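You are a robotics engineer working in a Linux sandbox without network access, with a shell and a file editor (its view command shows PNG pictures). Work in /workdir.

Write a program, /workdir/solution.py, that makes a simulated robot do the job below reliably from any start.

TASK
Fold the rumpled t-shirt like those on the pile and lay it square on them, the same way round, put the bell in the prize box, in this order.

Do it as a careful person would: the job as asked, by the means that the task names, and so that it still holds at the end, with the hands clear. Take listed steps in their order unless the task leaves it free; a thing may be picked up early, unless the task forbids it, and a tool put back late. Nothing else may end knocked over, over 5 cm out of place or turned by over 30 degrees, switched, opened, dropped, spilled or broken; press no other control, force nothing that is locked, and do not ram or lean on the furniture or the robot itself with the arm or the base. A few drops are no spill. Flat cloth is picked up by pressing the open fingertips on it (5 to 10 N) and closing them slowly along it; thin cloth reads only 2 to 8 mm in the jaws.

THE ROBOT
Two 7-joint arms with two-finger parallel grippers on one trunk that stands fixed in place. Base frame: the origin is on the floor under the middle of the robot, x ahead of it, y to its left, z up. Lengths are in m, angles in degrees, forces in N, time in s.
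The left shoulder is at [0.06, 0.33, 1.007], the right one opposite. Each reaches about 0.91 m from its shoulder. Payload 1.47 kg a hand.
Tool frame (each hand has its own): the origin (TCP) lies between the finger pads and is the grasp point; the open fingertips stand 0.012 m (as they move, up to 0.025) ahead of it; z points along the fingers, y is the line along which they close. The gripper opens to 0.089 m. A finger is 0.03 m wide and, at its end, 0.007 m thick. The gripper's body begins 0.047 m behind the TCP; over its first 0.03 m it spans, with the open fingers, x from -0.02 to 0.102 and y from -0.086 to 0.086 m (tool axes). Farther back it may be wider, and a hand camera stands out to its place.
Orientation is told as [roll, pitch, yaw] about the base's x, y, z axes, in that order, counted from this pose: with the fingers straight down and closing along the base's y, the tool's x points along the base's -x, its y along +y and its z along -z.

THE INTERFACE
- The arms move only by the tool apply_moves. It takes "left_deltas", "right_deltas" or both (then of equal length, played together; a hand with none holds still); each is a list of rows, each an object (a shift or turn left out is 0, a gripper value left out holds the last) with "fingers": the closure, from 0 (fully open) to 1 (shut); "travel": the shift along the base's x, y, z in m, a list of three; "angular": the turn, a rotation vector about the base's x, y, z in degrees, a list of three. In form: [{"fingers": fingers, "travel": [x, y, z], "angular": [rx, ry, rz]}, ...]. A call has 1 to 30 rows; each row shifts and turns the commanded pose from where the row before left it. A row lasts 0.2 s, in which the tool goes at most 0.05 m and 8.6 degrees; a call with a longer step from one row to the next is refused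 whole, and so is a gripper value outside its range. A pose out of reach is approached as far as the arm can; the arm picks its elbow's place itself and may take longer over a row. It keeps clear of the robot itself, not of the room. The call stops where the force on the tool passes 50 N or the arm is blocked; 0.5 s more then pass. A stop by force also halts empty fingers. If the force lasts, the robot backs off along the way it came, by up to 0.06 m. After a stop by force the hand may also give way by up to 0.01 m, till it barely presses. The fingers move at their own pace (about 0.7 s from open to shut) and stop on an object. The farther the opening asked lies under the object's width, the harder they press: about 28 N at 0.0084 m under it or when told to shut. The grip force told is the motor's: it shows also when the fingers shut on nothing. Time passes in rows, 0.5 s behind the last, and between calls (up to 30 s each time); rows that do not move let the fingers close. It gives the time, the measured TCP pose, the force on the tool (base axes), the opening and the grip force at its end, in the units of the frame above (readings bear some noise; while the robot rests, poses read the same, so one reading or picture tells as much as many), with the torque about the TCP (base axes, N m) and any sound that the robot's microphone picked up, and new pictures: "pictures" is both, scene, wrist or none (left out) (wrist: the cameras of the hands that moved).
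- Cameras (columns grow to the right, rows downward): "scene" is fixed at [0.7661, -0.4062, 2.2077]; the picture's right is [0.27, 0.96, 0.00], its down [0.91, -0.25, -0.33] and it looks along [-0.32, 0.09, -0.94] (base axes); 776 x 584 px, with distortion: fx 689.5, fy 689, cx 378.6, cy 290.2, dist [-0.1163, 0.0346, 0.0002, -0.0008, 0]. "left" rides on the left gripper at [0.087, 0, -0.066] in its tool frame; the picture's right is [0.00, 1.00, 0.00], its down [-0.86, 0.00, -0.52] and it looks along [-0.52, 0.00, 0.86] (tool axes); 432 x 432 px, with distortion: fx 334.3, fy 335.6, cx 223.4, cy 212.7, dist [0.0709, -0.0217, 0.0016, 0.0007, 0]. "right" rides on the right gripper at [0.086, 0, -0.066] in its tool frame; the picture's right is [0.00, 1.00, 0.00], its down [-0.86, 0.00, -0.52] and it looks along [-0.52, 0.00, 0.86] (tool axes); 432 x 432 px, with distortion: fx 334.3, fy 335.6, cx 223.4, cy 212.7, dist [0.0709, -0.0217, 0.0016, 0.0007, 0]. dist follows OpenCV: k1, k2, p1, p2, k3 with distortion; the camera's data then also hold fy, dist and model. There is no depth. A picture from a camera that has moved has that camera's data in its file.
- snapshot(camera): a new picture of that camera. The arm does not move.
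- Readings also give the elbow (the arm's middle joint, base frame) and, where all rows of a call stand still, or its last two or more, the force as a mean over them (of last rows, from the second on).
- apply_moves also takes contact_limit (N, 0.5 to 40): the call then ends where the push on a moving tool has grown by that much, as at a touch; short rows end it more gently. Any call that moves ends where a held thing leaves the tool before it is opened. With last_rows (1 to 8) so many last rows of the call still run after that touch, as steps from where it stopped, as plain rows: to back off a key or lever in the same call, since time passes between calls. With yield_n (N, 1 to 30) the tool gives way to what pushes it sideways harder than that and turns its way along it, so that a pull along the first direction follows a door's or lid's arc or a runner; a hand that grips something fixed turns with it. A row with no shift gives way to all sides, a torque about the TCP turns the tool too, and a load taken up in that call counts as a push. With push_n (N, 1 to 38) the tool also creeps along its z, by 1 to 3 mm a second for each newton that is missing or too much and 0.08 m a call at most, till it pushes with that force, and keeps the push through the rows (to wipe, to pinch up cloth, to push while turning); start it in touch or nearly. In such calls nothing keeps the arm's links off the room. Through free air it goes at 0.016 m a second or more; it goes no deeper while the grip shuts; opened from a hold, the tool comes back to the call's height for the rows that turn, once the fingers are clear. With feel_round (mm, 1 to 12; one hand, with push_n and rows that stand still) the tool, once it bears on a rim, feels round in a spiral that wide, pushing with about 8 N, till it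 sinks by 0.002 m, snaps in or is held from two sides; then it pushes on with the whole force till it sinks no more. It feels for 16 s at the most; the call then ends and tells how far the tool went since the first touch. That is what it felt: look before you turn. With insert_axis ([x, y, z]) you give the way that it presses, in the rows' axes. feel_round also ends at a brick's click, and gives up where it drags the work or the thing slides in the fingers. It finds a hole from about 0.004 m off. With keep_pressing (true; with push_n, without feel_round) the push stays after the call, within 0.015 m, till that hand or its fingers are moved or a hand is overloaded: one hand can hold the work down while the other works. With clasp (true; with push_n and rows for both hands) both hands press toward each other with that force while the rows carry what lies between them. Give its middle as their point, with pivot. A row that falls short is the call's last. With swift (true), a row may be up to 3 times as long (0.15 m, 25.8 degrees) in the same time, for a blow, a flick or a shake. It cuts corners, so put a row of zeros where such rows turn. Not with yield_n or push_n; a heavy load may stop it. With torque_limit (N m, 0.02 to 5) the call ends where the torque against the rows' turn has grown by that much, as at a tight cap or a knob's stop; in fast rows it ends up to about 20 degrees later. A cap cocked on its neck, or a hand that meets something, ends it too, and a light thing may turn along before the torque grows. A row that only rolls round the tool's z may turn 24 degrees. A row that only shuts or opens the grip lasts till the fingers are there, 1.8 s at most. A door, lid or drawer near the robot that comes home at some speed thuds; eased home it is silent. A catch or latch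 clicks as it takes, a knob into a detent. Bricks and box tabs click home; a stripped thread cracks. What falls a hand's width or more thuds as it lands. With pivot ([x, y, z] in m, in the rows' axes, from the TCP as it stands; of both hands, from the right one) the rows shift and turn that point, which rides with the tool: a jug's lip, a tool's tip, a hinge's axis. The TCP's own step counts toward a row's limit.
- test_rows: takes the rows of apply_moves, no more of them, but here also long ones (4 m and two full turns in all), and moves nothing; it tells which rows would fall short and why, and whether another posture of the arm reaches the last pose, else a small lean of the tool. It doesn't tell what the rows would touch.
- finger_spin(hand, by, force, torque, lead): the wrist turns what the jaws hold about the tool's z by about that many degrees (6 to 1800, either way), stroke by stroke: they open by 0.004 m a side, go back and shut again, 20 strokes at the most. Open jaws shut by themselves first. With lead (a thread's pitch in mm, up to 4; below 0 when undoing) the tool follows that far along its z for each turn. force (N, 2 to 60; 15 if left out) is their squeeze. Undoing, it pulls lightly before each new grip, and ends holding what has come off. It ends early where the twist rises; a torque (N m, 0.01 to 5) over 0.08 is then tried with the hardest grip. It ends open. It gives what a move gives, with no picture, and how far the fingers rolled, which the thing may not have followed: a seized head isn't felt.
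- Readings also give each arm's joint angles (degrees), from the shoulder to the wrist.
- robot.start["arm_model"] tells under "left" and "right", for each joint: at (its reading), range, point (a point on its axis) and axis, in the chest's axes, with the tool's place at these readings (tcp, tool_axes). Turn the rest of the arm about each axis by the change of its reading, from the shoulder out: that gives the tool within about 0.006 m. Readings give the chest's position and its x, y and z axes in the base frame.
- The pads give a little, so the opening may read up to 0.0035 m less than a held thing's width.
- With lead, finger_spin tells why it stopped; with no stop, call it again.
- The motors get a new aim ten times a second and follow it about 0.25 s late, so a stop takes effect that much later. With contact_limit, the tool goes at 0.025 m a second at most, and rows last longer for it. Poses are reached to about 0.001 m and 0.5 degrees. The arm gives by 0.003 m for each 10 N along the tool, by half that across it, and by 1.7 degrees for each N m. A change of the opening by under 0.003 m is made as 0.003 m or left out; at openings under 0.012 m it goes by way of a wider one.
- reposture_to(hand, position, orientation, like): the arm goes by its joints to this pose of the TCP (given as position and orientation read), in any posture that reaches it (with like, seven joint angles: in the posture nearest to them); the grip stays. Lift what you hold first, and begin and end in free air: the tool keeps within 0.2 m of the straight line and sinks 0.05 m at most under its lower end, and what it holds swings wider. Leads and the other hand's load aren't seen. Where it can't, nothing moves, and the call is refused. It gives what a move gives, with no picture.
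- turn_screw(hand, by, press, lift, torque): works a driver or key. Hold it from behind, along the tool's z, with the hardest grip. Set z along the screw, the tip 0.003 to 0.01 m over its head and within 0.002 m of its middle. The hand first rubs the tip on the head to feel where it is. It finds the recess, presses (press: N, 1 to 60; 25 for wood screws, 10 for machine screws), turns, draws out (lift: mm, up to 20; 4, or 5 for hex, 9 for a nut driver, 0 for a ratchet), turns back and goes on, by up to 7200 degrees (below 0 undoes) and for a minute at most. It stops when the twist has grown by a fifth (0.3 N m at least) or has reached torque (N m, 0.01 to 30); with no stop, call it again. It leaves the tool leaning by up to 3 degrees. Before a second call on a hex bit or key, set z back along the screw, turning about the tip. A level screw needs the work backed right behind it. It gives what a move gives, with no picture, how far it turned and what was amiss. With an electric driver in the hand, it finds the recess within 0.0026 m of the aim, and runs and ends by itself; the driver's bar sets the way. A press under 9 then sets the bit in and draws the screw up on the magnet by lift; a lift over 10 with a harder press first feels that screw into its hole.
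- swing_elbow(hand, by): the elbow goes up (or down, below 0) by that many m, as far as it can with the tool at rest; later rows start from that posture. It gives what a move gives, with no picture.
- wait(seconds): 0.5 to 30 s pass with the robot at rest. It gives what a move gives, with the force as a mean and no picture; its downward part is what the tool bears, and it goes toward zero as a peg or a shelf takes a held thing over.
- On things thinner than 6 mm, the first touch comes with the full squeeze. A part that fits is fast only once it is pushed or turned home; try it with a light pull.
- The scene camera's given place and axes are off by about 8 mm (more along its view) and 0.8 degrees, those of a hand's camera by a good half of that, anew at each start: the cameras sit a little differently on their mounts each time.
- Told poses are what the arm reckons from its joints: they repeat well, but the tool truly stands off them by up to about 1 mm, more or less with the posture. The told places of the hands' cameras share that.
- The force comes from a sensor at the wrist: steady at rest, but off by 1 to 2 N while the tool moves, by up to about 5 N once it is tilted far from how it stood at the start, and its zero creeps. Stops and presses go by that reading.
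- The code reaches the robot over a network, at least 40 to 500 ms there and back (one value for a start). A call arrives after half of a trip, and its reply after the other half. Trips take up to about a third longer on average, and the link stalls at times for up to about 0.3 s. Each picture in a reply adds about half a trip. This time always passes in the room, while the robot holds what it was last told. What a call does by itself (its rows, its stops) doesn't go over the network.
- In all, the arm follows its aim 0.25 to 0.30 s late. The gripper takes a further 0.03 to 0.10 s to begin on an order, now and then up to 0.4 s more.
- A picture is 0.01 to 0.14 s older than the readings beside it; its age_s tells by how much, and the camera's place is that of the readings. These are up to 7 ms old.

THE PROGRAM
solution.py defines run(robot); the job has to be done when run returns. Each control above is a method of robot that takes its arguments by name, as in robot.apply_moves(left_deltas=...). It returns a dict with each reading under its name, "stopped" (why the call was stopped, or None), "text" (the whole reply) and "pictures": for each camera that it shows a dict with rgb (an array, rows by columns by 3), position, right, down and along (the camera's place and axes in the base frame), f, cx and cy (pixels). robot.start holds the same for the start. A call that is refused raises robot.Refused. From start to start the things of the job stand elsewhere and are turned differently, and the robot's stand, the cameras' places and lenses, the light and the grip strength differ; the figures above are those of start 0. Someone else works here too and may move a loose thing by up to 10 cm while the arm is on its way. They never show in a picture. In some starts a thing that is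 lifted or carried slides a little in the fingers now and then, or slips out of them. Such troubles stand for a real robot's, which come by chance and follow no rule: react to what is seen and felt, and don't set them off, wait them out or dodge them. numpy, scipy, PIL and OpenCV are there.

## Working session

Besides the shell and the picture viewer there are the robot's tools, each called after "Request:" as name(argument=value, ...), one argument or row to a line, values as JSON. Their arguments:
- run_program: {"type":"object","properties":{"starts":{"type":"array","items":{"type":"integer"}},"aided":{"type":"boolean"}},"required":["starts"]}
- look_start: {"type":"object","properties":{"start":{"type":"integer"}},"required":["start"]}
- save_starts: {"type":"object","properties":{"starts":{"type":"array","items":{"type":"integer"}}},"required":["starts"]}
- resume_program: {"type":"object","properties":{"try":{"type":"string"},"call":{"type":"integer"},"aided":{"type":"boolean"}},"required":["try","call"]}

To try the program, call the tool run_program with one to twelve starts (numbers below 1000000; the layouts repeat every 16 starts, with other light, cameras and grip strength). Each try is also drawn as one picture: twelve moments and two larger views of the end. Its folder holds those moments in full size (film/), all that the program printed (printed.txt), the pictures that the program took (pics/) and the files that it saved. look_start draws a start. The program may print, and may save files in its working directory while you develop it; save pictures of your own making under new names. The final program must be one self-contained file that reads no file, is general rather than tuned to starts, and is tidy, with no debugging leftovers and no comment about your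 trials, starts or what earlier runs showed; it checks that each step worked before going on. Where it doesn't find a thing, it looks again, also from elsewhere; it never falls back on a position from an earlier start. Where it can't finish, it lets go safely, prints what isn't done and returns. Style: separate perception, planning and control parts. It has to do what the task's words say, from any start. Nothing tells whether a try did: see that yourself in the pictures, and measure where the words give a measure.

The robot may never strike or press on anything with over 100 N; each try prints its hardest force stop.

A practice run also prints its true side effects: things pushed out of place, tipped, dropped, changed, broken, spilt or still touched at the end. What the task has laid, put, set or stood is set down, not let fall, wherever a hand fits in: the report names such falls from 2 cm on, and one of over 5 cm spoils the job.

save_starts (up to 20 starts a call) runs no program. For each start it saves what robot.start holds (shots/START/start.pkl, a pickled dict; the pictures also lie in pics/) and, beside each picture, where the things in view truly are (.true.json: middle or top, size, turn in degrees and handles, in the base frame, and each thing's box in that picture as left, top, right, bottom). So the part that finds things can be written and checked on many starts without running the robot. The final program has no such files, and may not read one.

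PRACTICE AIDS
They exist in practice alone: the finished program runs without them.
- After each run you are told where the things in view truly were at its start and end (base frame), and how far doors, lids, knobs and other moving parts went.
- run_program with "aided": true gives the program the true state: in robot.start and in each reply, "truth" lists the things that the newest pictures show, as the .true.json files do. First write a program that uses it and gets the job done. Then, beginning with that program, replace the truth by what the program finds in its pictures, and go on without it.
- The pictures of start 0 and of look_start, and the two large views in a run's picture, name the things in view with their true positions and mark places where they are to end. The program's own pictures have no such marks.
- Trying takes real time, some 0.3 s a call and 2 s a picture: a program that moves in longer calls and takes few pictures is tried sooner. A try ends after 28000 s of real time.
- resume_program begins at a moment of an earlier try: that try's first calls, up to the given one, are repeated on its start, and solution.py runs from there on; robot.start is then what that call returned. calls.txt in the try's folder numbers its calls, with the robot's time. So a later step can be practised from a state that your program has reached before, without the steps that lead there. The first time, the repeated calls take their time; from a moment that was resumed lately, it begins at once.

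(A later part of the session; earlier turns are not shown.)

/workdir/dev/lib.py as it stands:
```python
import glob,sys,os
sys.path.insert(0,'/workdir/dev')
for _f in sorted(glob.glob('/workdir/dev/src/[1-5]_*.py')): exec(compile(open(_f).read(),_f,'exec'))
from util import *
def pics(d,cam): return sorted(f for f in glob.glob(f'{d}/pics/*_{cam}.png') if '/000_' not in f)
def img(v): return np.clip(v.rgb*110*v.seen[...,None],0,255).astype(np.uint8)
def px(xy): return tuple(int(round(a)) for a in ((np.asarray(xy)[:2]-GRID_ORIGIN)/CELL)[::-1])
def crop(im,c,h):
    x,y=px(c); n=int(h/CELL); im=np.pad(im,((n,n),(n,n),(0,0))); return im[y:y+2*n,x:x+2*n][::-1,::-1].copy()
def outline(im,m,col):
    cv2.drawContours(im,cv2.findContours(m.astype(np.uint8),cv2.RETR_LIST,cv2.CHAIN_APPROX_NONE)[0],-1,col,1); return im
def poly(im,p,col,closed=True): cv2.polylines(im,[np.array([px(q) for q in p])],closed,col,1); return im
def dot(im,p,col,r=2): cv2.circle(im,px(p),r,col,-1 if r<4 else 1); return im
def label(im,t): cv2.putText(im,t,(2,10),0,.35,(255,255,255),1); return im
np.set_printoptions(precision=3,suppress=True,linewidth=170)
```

Request:
run_program(
  starts=[0,1,2,3,4,7,10,12],
  aided=true,
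)

```text
start 0: the program ran to its end; ended at 267 s after 112 calls; force stops 0; side effects: none; picture: runs/015_start0/film.png
truly, at the start (base frame, m): yellow t-shirt middle [0.58, 0.052, 0.775], its own corners (two of the hem, then the upper outer ends) [[0.515, 0.042, 0.741], [0.576, 0.076, 0.741], [0.682, 0.017, 0.741], [0.594, 0.009, 0.741]], the middle of its top edge [0.59, 0.027, 0.816], 17% lying open; bell middle [0.301, -0.515, 0.754], turned 15.0 degrees; club box top [0.304, -0.769, 0.761], turned -92.0 degrees; prize box middle [0.304, -0.769, 0.774], turned -92.0 degrees; red reflector middle [0.312, -0.815, 0.772], turned -6.0 degrees; prize board middle [0.305, -0.706, 0.748], turned -92.0 degrees
truly, at the end (base frame, m): yellow t-shirt middle [0.633, -0.095, 0.748], its own corners (two of the hem, then the upper outer ends) [[0.533, 0.082, 0.751], [0.698, 0.17, 0.752], [0.446, -0.098, 0.744], [0.561, -0.304, 0.746]], the middle of its top edge [0.647, -0.306, 0.742], 52% lying open; bell middle [0.301, -0.515, 0.754], turned 15.0 degrees; club box top [0.304, -0.769, 0.761], turned -92.0 degrees; prize box middle [0.304, -0.769, 0.774], turned -92.0 degrees; red reflector middle [0.312, -0.815, 0.772], turned -6.0 degrees; prize board middle [0.305, -0.706, 0.748], turned -92.0 degrees

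start 1: the program ran to its end; ended at 316 s after 114 calls; force stops 0; side effects: none; picture: runs/015_start1/film.png
truly, at the start (base frame, m): yellow t-shirt middle [0.767, 0.396, 0.775], its own corners (two of the hem, then the upper outer ends) [[0.72, 0.351, 0.741], [0.75, 0.414, 0.741], [0.87, 0.428, 0.741], [0.804, 0.37, 0.741]], the middle of its top edge [0.79, 0.382, 0.816], 17% lying open; bell middle [0.39, -0.21, 0.773], turned 10.0 degrees; club box top [0.374, -0.394, 0.761], turned -88.0 degrees; prize board middle [0.371, -0.331, 0.748], turned -88.0 degrees; prize box middle [0.374, -0.394, 0.774], turned -88.0 degrees
truly, at the end (base frame, m): yellow t-shirt middle [0.483, 0.133, 0.76], its own corners (two of the hem, then the upper outer ends) [[0.397, 0.253, 0.749], [0.493, 0.311, 0.753], [0.388, 0.031, 0.748], [0.512, 0.03, 0.741]], the middle of its top edge [0.44, -0.046, 0.742], 37% lying open; bell middle [0.39, -0.21, 0.773], turned 10.0 degrees; club box top [0.374, -0.394, 0.761], turned -88.0 degrees; red reflector middle [0.386, -0.438, 0.772], turned -2.0 degrees

start 2: the program ran to its end; ended at 301 s after 114 calls; force stops 0; side effects: none; picture: runs/015_start2/film.png
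truly, at the start (base frame, m): yellow t-shirt middle [0.654, 0.046, 0.775], its own corners (two of the hem, then the upper outer ends) [[0.594, 0.019, 0.741], [0.644, 0.068, 0.741], [0.762, 0.04, 0.741], [0.68, 0.008, 0.741]], the middle of its top edge [0.671, 0.024, 0.816], 17% lying open; bell middle [0.298, -0.479, 0.759], turned 146.0 degrees; club box top [0.368, -0.7, 0.761], turned -87.0 degrees; prize board middle [0.365, -0.637, 0.748], turned -87.0 degrees; prize box middle [0.368, -0.7, 0.774], turned -87.0 degrees; red reflector middle [0.38, -0.744, 0.772], turned -1.0 degrees; folded yellow t-shirt middle [0.602, -0.659, 0.788], turned -88.0 degrees; folded yellow t-shirt middle [0.61, -0.654, 0.767], turned -91.0 degrees; t-shirt board middle [0.607, -0.656, 0.748], turned -89.0 degrees
truly, at the end (base frame, m): yellow t-shirt middle [0.494, -0.05, 0.745], its own corners (two of the hem, then the upper outer ends) [[0.299, -0.243, 0.753], [0.579, -0.317, 0.745], [0.774, -0.02, 0.747], [0.292, 0.153, 0.751]], the middle of its top edge [0.563, 0.137, 0.742], 88% lying open; bell middle [0.298, -0.479, 0.759], turned 146.0 degrees; club box top [0.368, -0.7, 0.761], turned -87.0 degrees; prize box middle [0.368, -0.7, 0.774], turned -87.0 degrees; red reflector middle [0.38, -0.744, 0.772], turned -1.0 degrees; prize board middle [0.365, -0.637, 0.748], turned -87.0 degrees
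truly, parts that move: light switch rocker turns from -7 (shut) to 7 (open) degrees: 7 at the start, 7 to 7 on the way, 7 at the end

start 3: the program ran to its end; ended at 334 s after 122 calls; force stops 0; side effects: none; picture: runs/015_start3/film.png
truly, at the start (base frame, m): yellow t-shirt middle [0.567, 0.306, 0.775], its own corners (two of the hem, then the upper outer ends) [[0.521, 0.259, 0.741], [0.549, 0.323, 0.741], [0.669, 0.341, 0.741], [0.604, 0.281, 0.741]], the middle of its top edge [0.59, 0.292, 0.816], 17% lying open; bell middle [0.231, -0.294, 0.756], turned 121.0 degrees; club box top [0.323, -0.421, 0.761], turned -89.0 degrees; prize board middle [0.322, -0.358, 0.748], turned -89.0 degrees; folded yellow t-shirt middle [0.542, -0.405, 0.788], turned -86.0 degrees; folded yellow t-shirt middle [0.554, -0.398, 0.767], turned -89.0 degrees; prize box middle [0.323, -0.421, 0.774], turned -89.0 degrees; t-shirt board middle [0.548, -0.402, 0.748], turned -87.0 degrees; red reflector middle [0.334, -0.466, 0.772], turned -3.0 degrees
truly, at the end (base frame, m): yellow t-shirt middle [0.656, -0.059, 0.762], its own corners (two of the hem, then the upper outer ends) [[0.759, -0.182, 0.745], [0.776, -0.206, 0.742], [0.677, 0.044, 0.749], [0.561, 0.036, 0.8]], the middle of its top edge [0.564, 0.059, 0.743], 23% lying open; bell middle [0.231, -0.294, 0.756], turned 121.0 degrees; club box top [0.323, -0.421, 0.761], turned -89.0 degrees; red reflector middle [0.334, -0.466, 0.772], turned -3.0 degrees; prize box middle [0.323, -0.421, 0.774], turned -89.0 degrees

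start 4: the program ran to its end; ended at 382 s after 207 calls; force stops 0; side effects: none; picture: runs/015_start4/film.png
truly, at the start (base frame, m): yellow t-shirt middle [0.6, 0.616, 0.775], its own corners (two of the hem, then the upper outer ends) [[0.546, 0.579, 0.741], [0.586, 0.636, 0.741], [0.707, 0.629, 0.741], [0.632, 0.583, 0.741]], the middle of its top edge [0.62, 0.598, 0.816], 17% lying open; bell middle [0.282, 0.034, 0.773], turned -123.0 degrees; club box top [0.316, -0.122, 0.761], turned -93.0 degrees; folded yellow t-shirt middle [0.548, -0.114, 0.788], turned -83.0 degrees; folded yellow t-shirt middle [0.56, -0.104, 0.767], turned -85.0 degrees; prize board middle [0.319, -0.059, 0.748], turned -93.0 degrees; t-shirt board middle [0.554, -0.111, 0.748], turned -84.0 degrees; prize box middle [0.316, -0.122, 0.774], turned -93.0 degrees; red reflector middle [0.323, -0.167, 0.772], turned -7.0 degrees
truly, at the end (base frame, m): yellow t-shirt middle [0.64, 0.359, 0.746], its own corners (two of the hem, then the upper outer ends) [[0.463, 0.222, 0.745], [0.719, 0.062, 0.75], [0.511, 0.325, 0.741], [0.548, 0.585, 0.755]], the middle of its top edge [0.693, 0.549, 0.742], 61% lying open; bell middle [0.282, 0.034, 0.773], turned -123.0 degrees; club box top [0.316, -0.122, 0.761], turned -93.0 degrees
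truly, parts that move: light switch rocker turns from -7 (shut) to 7 (open) degrees: 7 at the start, 7 to 7 on the way, 7 at the end
.py", line 1253, in run
    job.arms.park()
    ~~~~~~~~~~~~~^^
  File "solution.py", line 931, in park
    self.travel(away)
    ~~~~~~~~~~~^^^^^^
  File "solution.py", line 925, in travel
    self.move({hand: [raised(self.pose(hand)), raised(pose)] for hand, pose in targets.items()},
    ~~~~~~~~~^^^^^^^^^^^^^^^^^^^^^^^^^^^^^^^^^^^^^^^^^^^^^^^^^^^^^^^^^^^^^^^^^^^^^^^^^^^^^^^^^^^
              SWIFT, opening)
              ^^^^^^^^^^^^^^^
  File "solution.py", line 913, in move
    raise Trouble(f"the {hand} hand fell short of its aim")
<run_path>.Trouble: the left hand fell short of its aim

start 7: the program ran to its end; ended at 307 s after 123 calls; force stops 0; side effects: none; picture: runs/015_start7/film.png
truly, at the start (base frame, m): yellow t-shirt middle [0.786, 0.292, 0.775], its own corners (two of the hem, then the upper outer ends) [[0.731, 0.256, 0.741], [0.772, 0.313, 0.741], [0.893, 0.304, 0.741], [0.817, 0.259, 0.741]], the middle of its top edge [0.806, 0.274, 0.816], 17% lying open; bell middle [0.457, -0.254, 0.773], turned 55.0 degrees; club box top [0.414, -0.434, 0.761], turned -94.0 degrees; prize board middle [0.419, -0.371, 0.748], turned -94.0 degrees; prize box middle [0.414, -0.434, 0.774], turned -94.0 degrees; red reflector middle [0.42, -0.48, 0.772], turned -8.0 degrees; folded yellow t-shirt middle [0.65, -0.422, 0.788], turned -89.0 degrees; folded yellow t-shirt middle [0.659, -0.418, 0.767], turned -92.0 degrees; t-shirt board middle [0.656, -0.419, 0.748], turned -91.0 degrees
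truly, at the end (base frame, m): yellow t-shirt middle [0.636, 0.095, 0.745], its own corners (two of the hem, then the upper outer ends) [[0.717, -0.209, 0.742], [0.543, 0.027, 0.742], [0.712, 0.364, 0.743], [0.437, -0.023, 0.741]], the middle of its top edge [0.534, 0.241, 0.742], 60% lying open; bell middle [0.457, -0.254, 0.773], turned 55.0 degrees; club box top [0.414, -0.434, 0.761], turned -94.0 degrees; red reflector middle [0.42, -0.48, 0.772], turned -8.0 degrees

start 10: the program ran to its end; ended at 372 s after 161 calls; force stops 0; side effects: none; picture: runs/015_start10/film.png
truly, at the start (base frame, m): yellow t-shirt middle [0.659, 0.442, 0.775], its own corners (two of the hem, then the upper outer ends) [[0.601, 0.411, 0.741], [0.647, 0.464, 0.741], [0.767, 0.442, 0.741], [0.687, 0.406, 0.741]], the middle of its top edge [0.677, 0.421, 0.816], 17% lying open; bell middle [0.383, -0.195, 0.773], turned 33.0 degrees; club box top [0.418, -0.337, 0.761], turned -93.0 degrees; prize board middle [0.422, -0.274, 0.748], turned -93.0 degrees; prize box middle [0.418, -0.337, 0.774], turned -93.0 degrees; red reflector middle [0.425, -0.382, 0.772], turned -7.0 degrees; folded yellow t-shirt middle [0.641, -0.309, 0.788], turned -86.0 degrees
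truly, at the end (base frame, m): yellow t-shirt middle [0.643, -0.305, 0.812], its own corners (two of the hem, then the upper outer ends) [[0.744, -0.257, 0.805], [0.768, -0.369, 0.809], [0.698, -0.278, 0.813], [0.707, -0.338, 0.816]], the middle of its top edge [0.754, -0.31, 0.804], 27% lying open; bell middle [0.422, -0.316, 0.777], turned 97.0 degrees; club box top [0.418, -0.337, 0.761], turned -93.0 degrees

start 12: the program ran to its end; ended at 302 s after 134 calls; force stops 0; side effects: none; picture: runs/015_start12/film.png
truly, at the start (base frame, m): yellow t-shirt middle [0.642, 0.441, 0.775], its own corners (two of the hem, then the upper outer ends) [[0.577, 0.432, 0.741], [0.638, 0.466, 0.741], [0.744, 0.406, 0.741], [0.656, 0.398, 0.741]], the middle of its top edge [0.652, 0.416, 0.816], 17% lying open; bell middle [0.404, -0.119, 0.773], turned -33.0 degrees; club box top [0.361, -0.301, 0.761], turned -95.0 degrees; folded yellow t-shirt middle [0.596, -0.251, 0.788], turned -89.0 degrees; prize board middle [0.366, -0.238, 0.748], turned -95.0 degrees; folded yellow t-shirt middle [0.604, -0.247, 0.767], turned -92.0 degrees; t-shirt board middle [0.601, -0.248, 0.748], turned -90.0 degrees; prize box middle [0.361, -0.301, 0.774], turned -95.0 degrees; red reflector middle [0.367, -0.347, 0.772], turned -9.0 degrees
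truly, at the end (base frame, m): yellow t-shirt middle [0.42, 0.459, 0.75], its own corners (two of the hem, then the upper outer ends) [[0.218, 0.481, 0.652], [0.349, 0.546, 0.742], [0.723, 0.472, 0.754], [0.263, 0.474, 0.716]], the middle of its top edge [0.52, 0.497, 0.741], 33% lying open; bell middle [0.404, -0.119, 0.773], turned -33.0 degrees; club box top [0.361, -0.301, 0.761], turned -95.0 degrees
```

```bash
cd /workdir; python3 dev/rv.py 015
```

```text
0 (L0) boe:.30 bte:.70 bos:.78 <Trying again: the left hand fell short of its aim.> bte:.49 boe:.74 bte:.62 bte:.82 boe:.79 <END real 1396>
1 (L1) boe:.32 bte:.65 bos:.75 <Trying again: the left hand fell short of its aim.> bte:.55 bos:.79 bos:.83 boe:.81 bte:.72 <END real 1373>
2 (L2) boe:.31 bte:.68 bos:.71 <Trying again: the left hand fell short of its aim.> bte:.51 boe:.73 bte:.66 bos:.76 fs:.91 <END real 1371>
3 (L3) boe:.32 bte:.66 bte:.71 <Trying again: the left hand fell short of its aim.> <Withdrawing the hands: the left hand fell short of its aim.> <Withdrawing the hands: the left hand fell short of its aim.> bos:.73 <Trying again: the left hand fell short of its aim.> bte:.44 <Trying again: the left hand fell short of its aim.> <Withdrawing the hands: the left hand fell short of its aim.> bte:.78 <Trying again: the left hand fell short of its aim.> <Withdrawing the hands: the left hand fell short of its aim.> bos:.73 <Trying again: the left hand fell short of its aim.> bte:.44 <END real 1529>
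4 (L4) boe:.32 bte:.57 bos:.77 fs:.87 <Trying again: a move was stopped (stopped in row 12 (left hand): the arm was blocked (arm near the other arm);> <Withdrawing the hands: the left hand fell short of its aim.> boe:.80 bte:.69 <Trying again: the left hand holds no cloth.> bte:.81 <Trying again: the left hand fell short of its aim.> <Withdrawing the hands: the left hand fell short of its aim.> <Withdrawing the hands: the left hand fell short of its aim.> <Withdrawing the hands: the left hand fell short of its aim.> <Trying again: the left hand fell short of its aim.> <Withdrawing the hands: the left hand fell short of its aim.> <Withdrawing the hands: the left hand fell short of its aim.> <Withdrawing the hands: the left hand fell short of its aim.> <Trying again: the left hand fell short of its aim.> <Withdrawing the hands: the left hand fell short of its aim.> <Withdrawing the hands: the left hand fell short of its aim.> <Withdrawing the hands: the left hand fell short of its aim.> <Trying again: the left hand fell short of its aim.> <Withdrawing the hands: the left hand fell short of its aim.> <Withdrawing the hands: the left hand fell short of its aim.> <Withdrawing the hands: the left hand fell short of its aim.> <Trying again: the left hand fell short of its aim.> <Withdrawing the hands: the left hand fell short of its aim.> <Withdrawing the hands: the left hand fell short of its aim.> <Withdrawing the hands: the left hand fell short of its aim.> <Trying again: the left hand fell short of its aim.> <Withdrawing the hands: the left hand fell short of its aim.> <Withdrawing the hands: the left hand fell short of its aim.> <Withdrawing the hands: the left hand fell short of its aim.> <Trying again: the left hand fell short of its aim.> <Withdrawing the hands: the left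 hand fell short of its aim.> <Withdrawing the hands: the left hand fell short of its aim.> <Withdrawing the hands: the left hand fell short of its aim.> <Trying again: the left hand fell short of its aim.> <Withdrawing the hands: the left hand fell short of its aim.> <Withdrawing the hands: the left hand fell short of its aim.> <Withdrawing the hands: the left hand fell short of its aim.> <Trying again: the left hand fell short of its aim.> <Withdrawing the hands: the left hand fell short of its aim.> <Withdrawing the hands: the left hand fell short of its aim.> <Withdrawing the hands: the left hand fell short of its aim.> <Trying again: the left hand fell short of its aim.> <Withdrawing the hands: the left hand fell short of its aim.> <Withdrawing the hands: the left hand fell short of its aim.> <Withdrawing the hands: the left hand fell short of its aim.> <Trying again: the left hand fell short of its aim.> <Withdrawing the hands: the left hand fell short of its aim.> <Withdrawing the hands: the left hand fell short of its aim.> <Withdrawing the hands: the left hand fell short of its aim.> <Trying again: the left hand fell short of its aim.> <Withdrawing the hands: the left hand fell short of its aim.> <Withdrawing the hands: the left hand fell short of its aim.> <Withdrawing the hands: the left hand fell short of its aim.> <Trying again: the left hand fell short of its aim.> <Withdrawing the hands: the left hand fell short of its aim.> <Withdrawing the hands: the left hand fell short of its aim.> <Withdrawing the hands: the left hand fell short of its aim.> <Trying again: the left hand fell short of its aim.> <Withdrawing the hands: the left hand fell short of its aim.> <Withdrawing the hands: the left hand fell short of its aim.> <Withdrawing the hands: the left hand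 fell short of its aim.> <Trying again: the left hand fell short of its aim.> <Withdrawing the hands: the left hand fell short of its aim.> <Withdrawing the hands: the left hand fell short of its aim.> <Withdrawing the hands: the left hand fell short of its aim.> <Trying again: the left hand fell short of its aim.> <Withdrawing the hands: the left hand fell short of its aim.> <Withdrawing the hands: the left hand fell short of its aim.> <Withdrawing the hands: the left hand fell short of its aim.> <Trying again: the left hand fell short of its aim.> <Withdrawing the hands: the left hand fell short of its aim.> <Withdrawing the hands: the left hand fell short of its aim.> <Withdrawing the hands: the left hand fell short of its aim.> <Trying again: the left hand fell short of its aim.> <Withdrawing the hands: the left hand fell short of its aim.> <Withdrawing the hands: the left hand fell short of its aim.> <Withdrawing the hands: the left hand fell short of its aim.> <Trying again: the left hand fell short of its aim.> <Withdrawing the hands: the left hand fell short of its aim.> <Withdrawing the hands: the left hand fell short of its aim.> <Withdrawing the hands: the left hand fell short of its aim.> <Trying again: the left hand fell short of its aim.> <Withdrawing the hands: the left hand fell short of its aim.> <Withdrawing the hands: the left hand fell short of its aim.> <Withdrawing the hands: the left hand fell short of its aim.> <Traceback (most recent call last):> <<run_path>.Trouble: the left hand fell short of its aim> <END real 1337>
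7 (L7) boe:.30 bte:.70 <Trying again: the left hand fell short of its aim.> bte:.70 <Trying again: the left hand fell short of its aim.> <Withdrawing the hands: the left hand fell short of its aim.> bte:.71 bte:.72 boe:.72 bte:.61 <Trying again: the left hand fell short of its aim.> <Withdrawing the hands: the left hand fell short of its aim.> bte:.73 <END real 1408>
10 (L10) boe:.30 bte:.66 bos:.69 bos:.74 to:.90 fs:.94 ss:.95 s:.94 <END real 1501>
12 (L12) boe:.30 bte:.60 <Trying again: the left hand fell short of its aim.> <Withdrawing the hands: the left hand fell short of its aim.> bte:.72 <Trying again: the left hand fell short of its aim.> <Withdrawing the hands: the left hand fell short of its aim.> bte:.67 <Trying again: the left hand fell short of its aim.> <Withdrawing the hands: the left hand fell short of its aim.> <Withdrawing the hands: the right hand fell short of its aim.> bte:.76 <Trying again: the left hand fell short of its aim.> <Withdrawing the hands: the left hand fell short of its aim.> bte:.76 <Trying again: the left hand fell short of its aim.> <Withdrawing the hands: the left hand fell short of its aim.> bte:.76 <Trying again: the right hand holds no cloth.> bte:.57 <END real 1273>
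```

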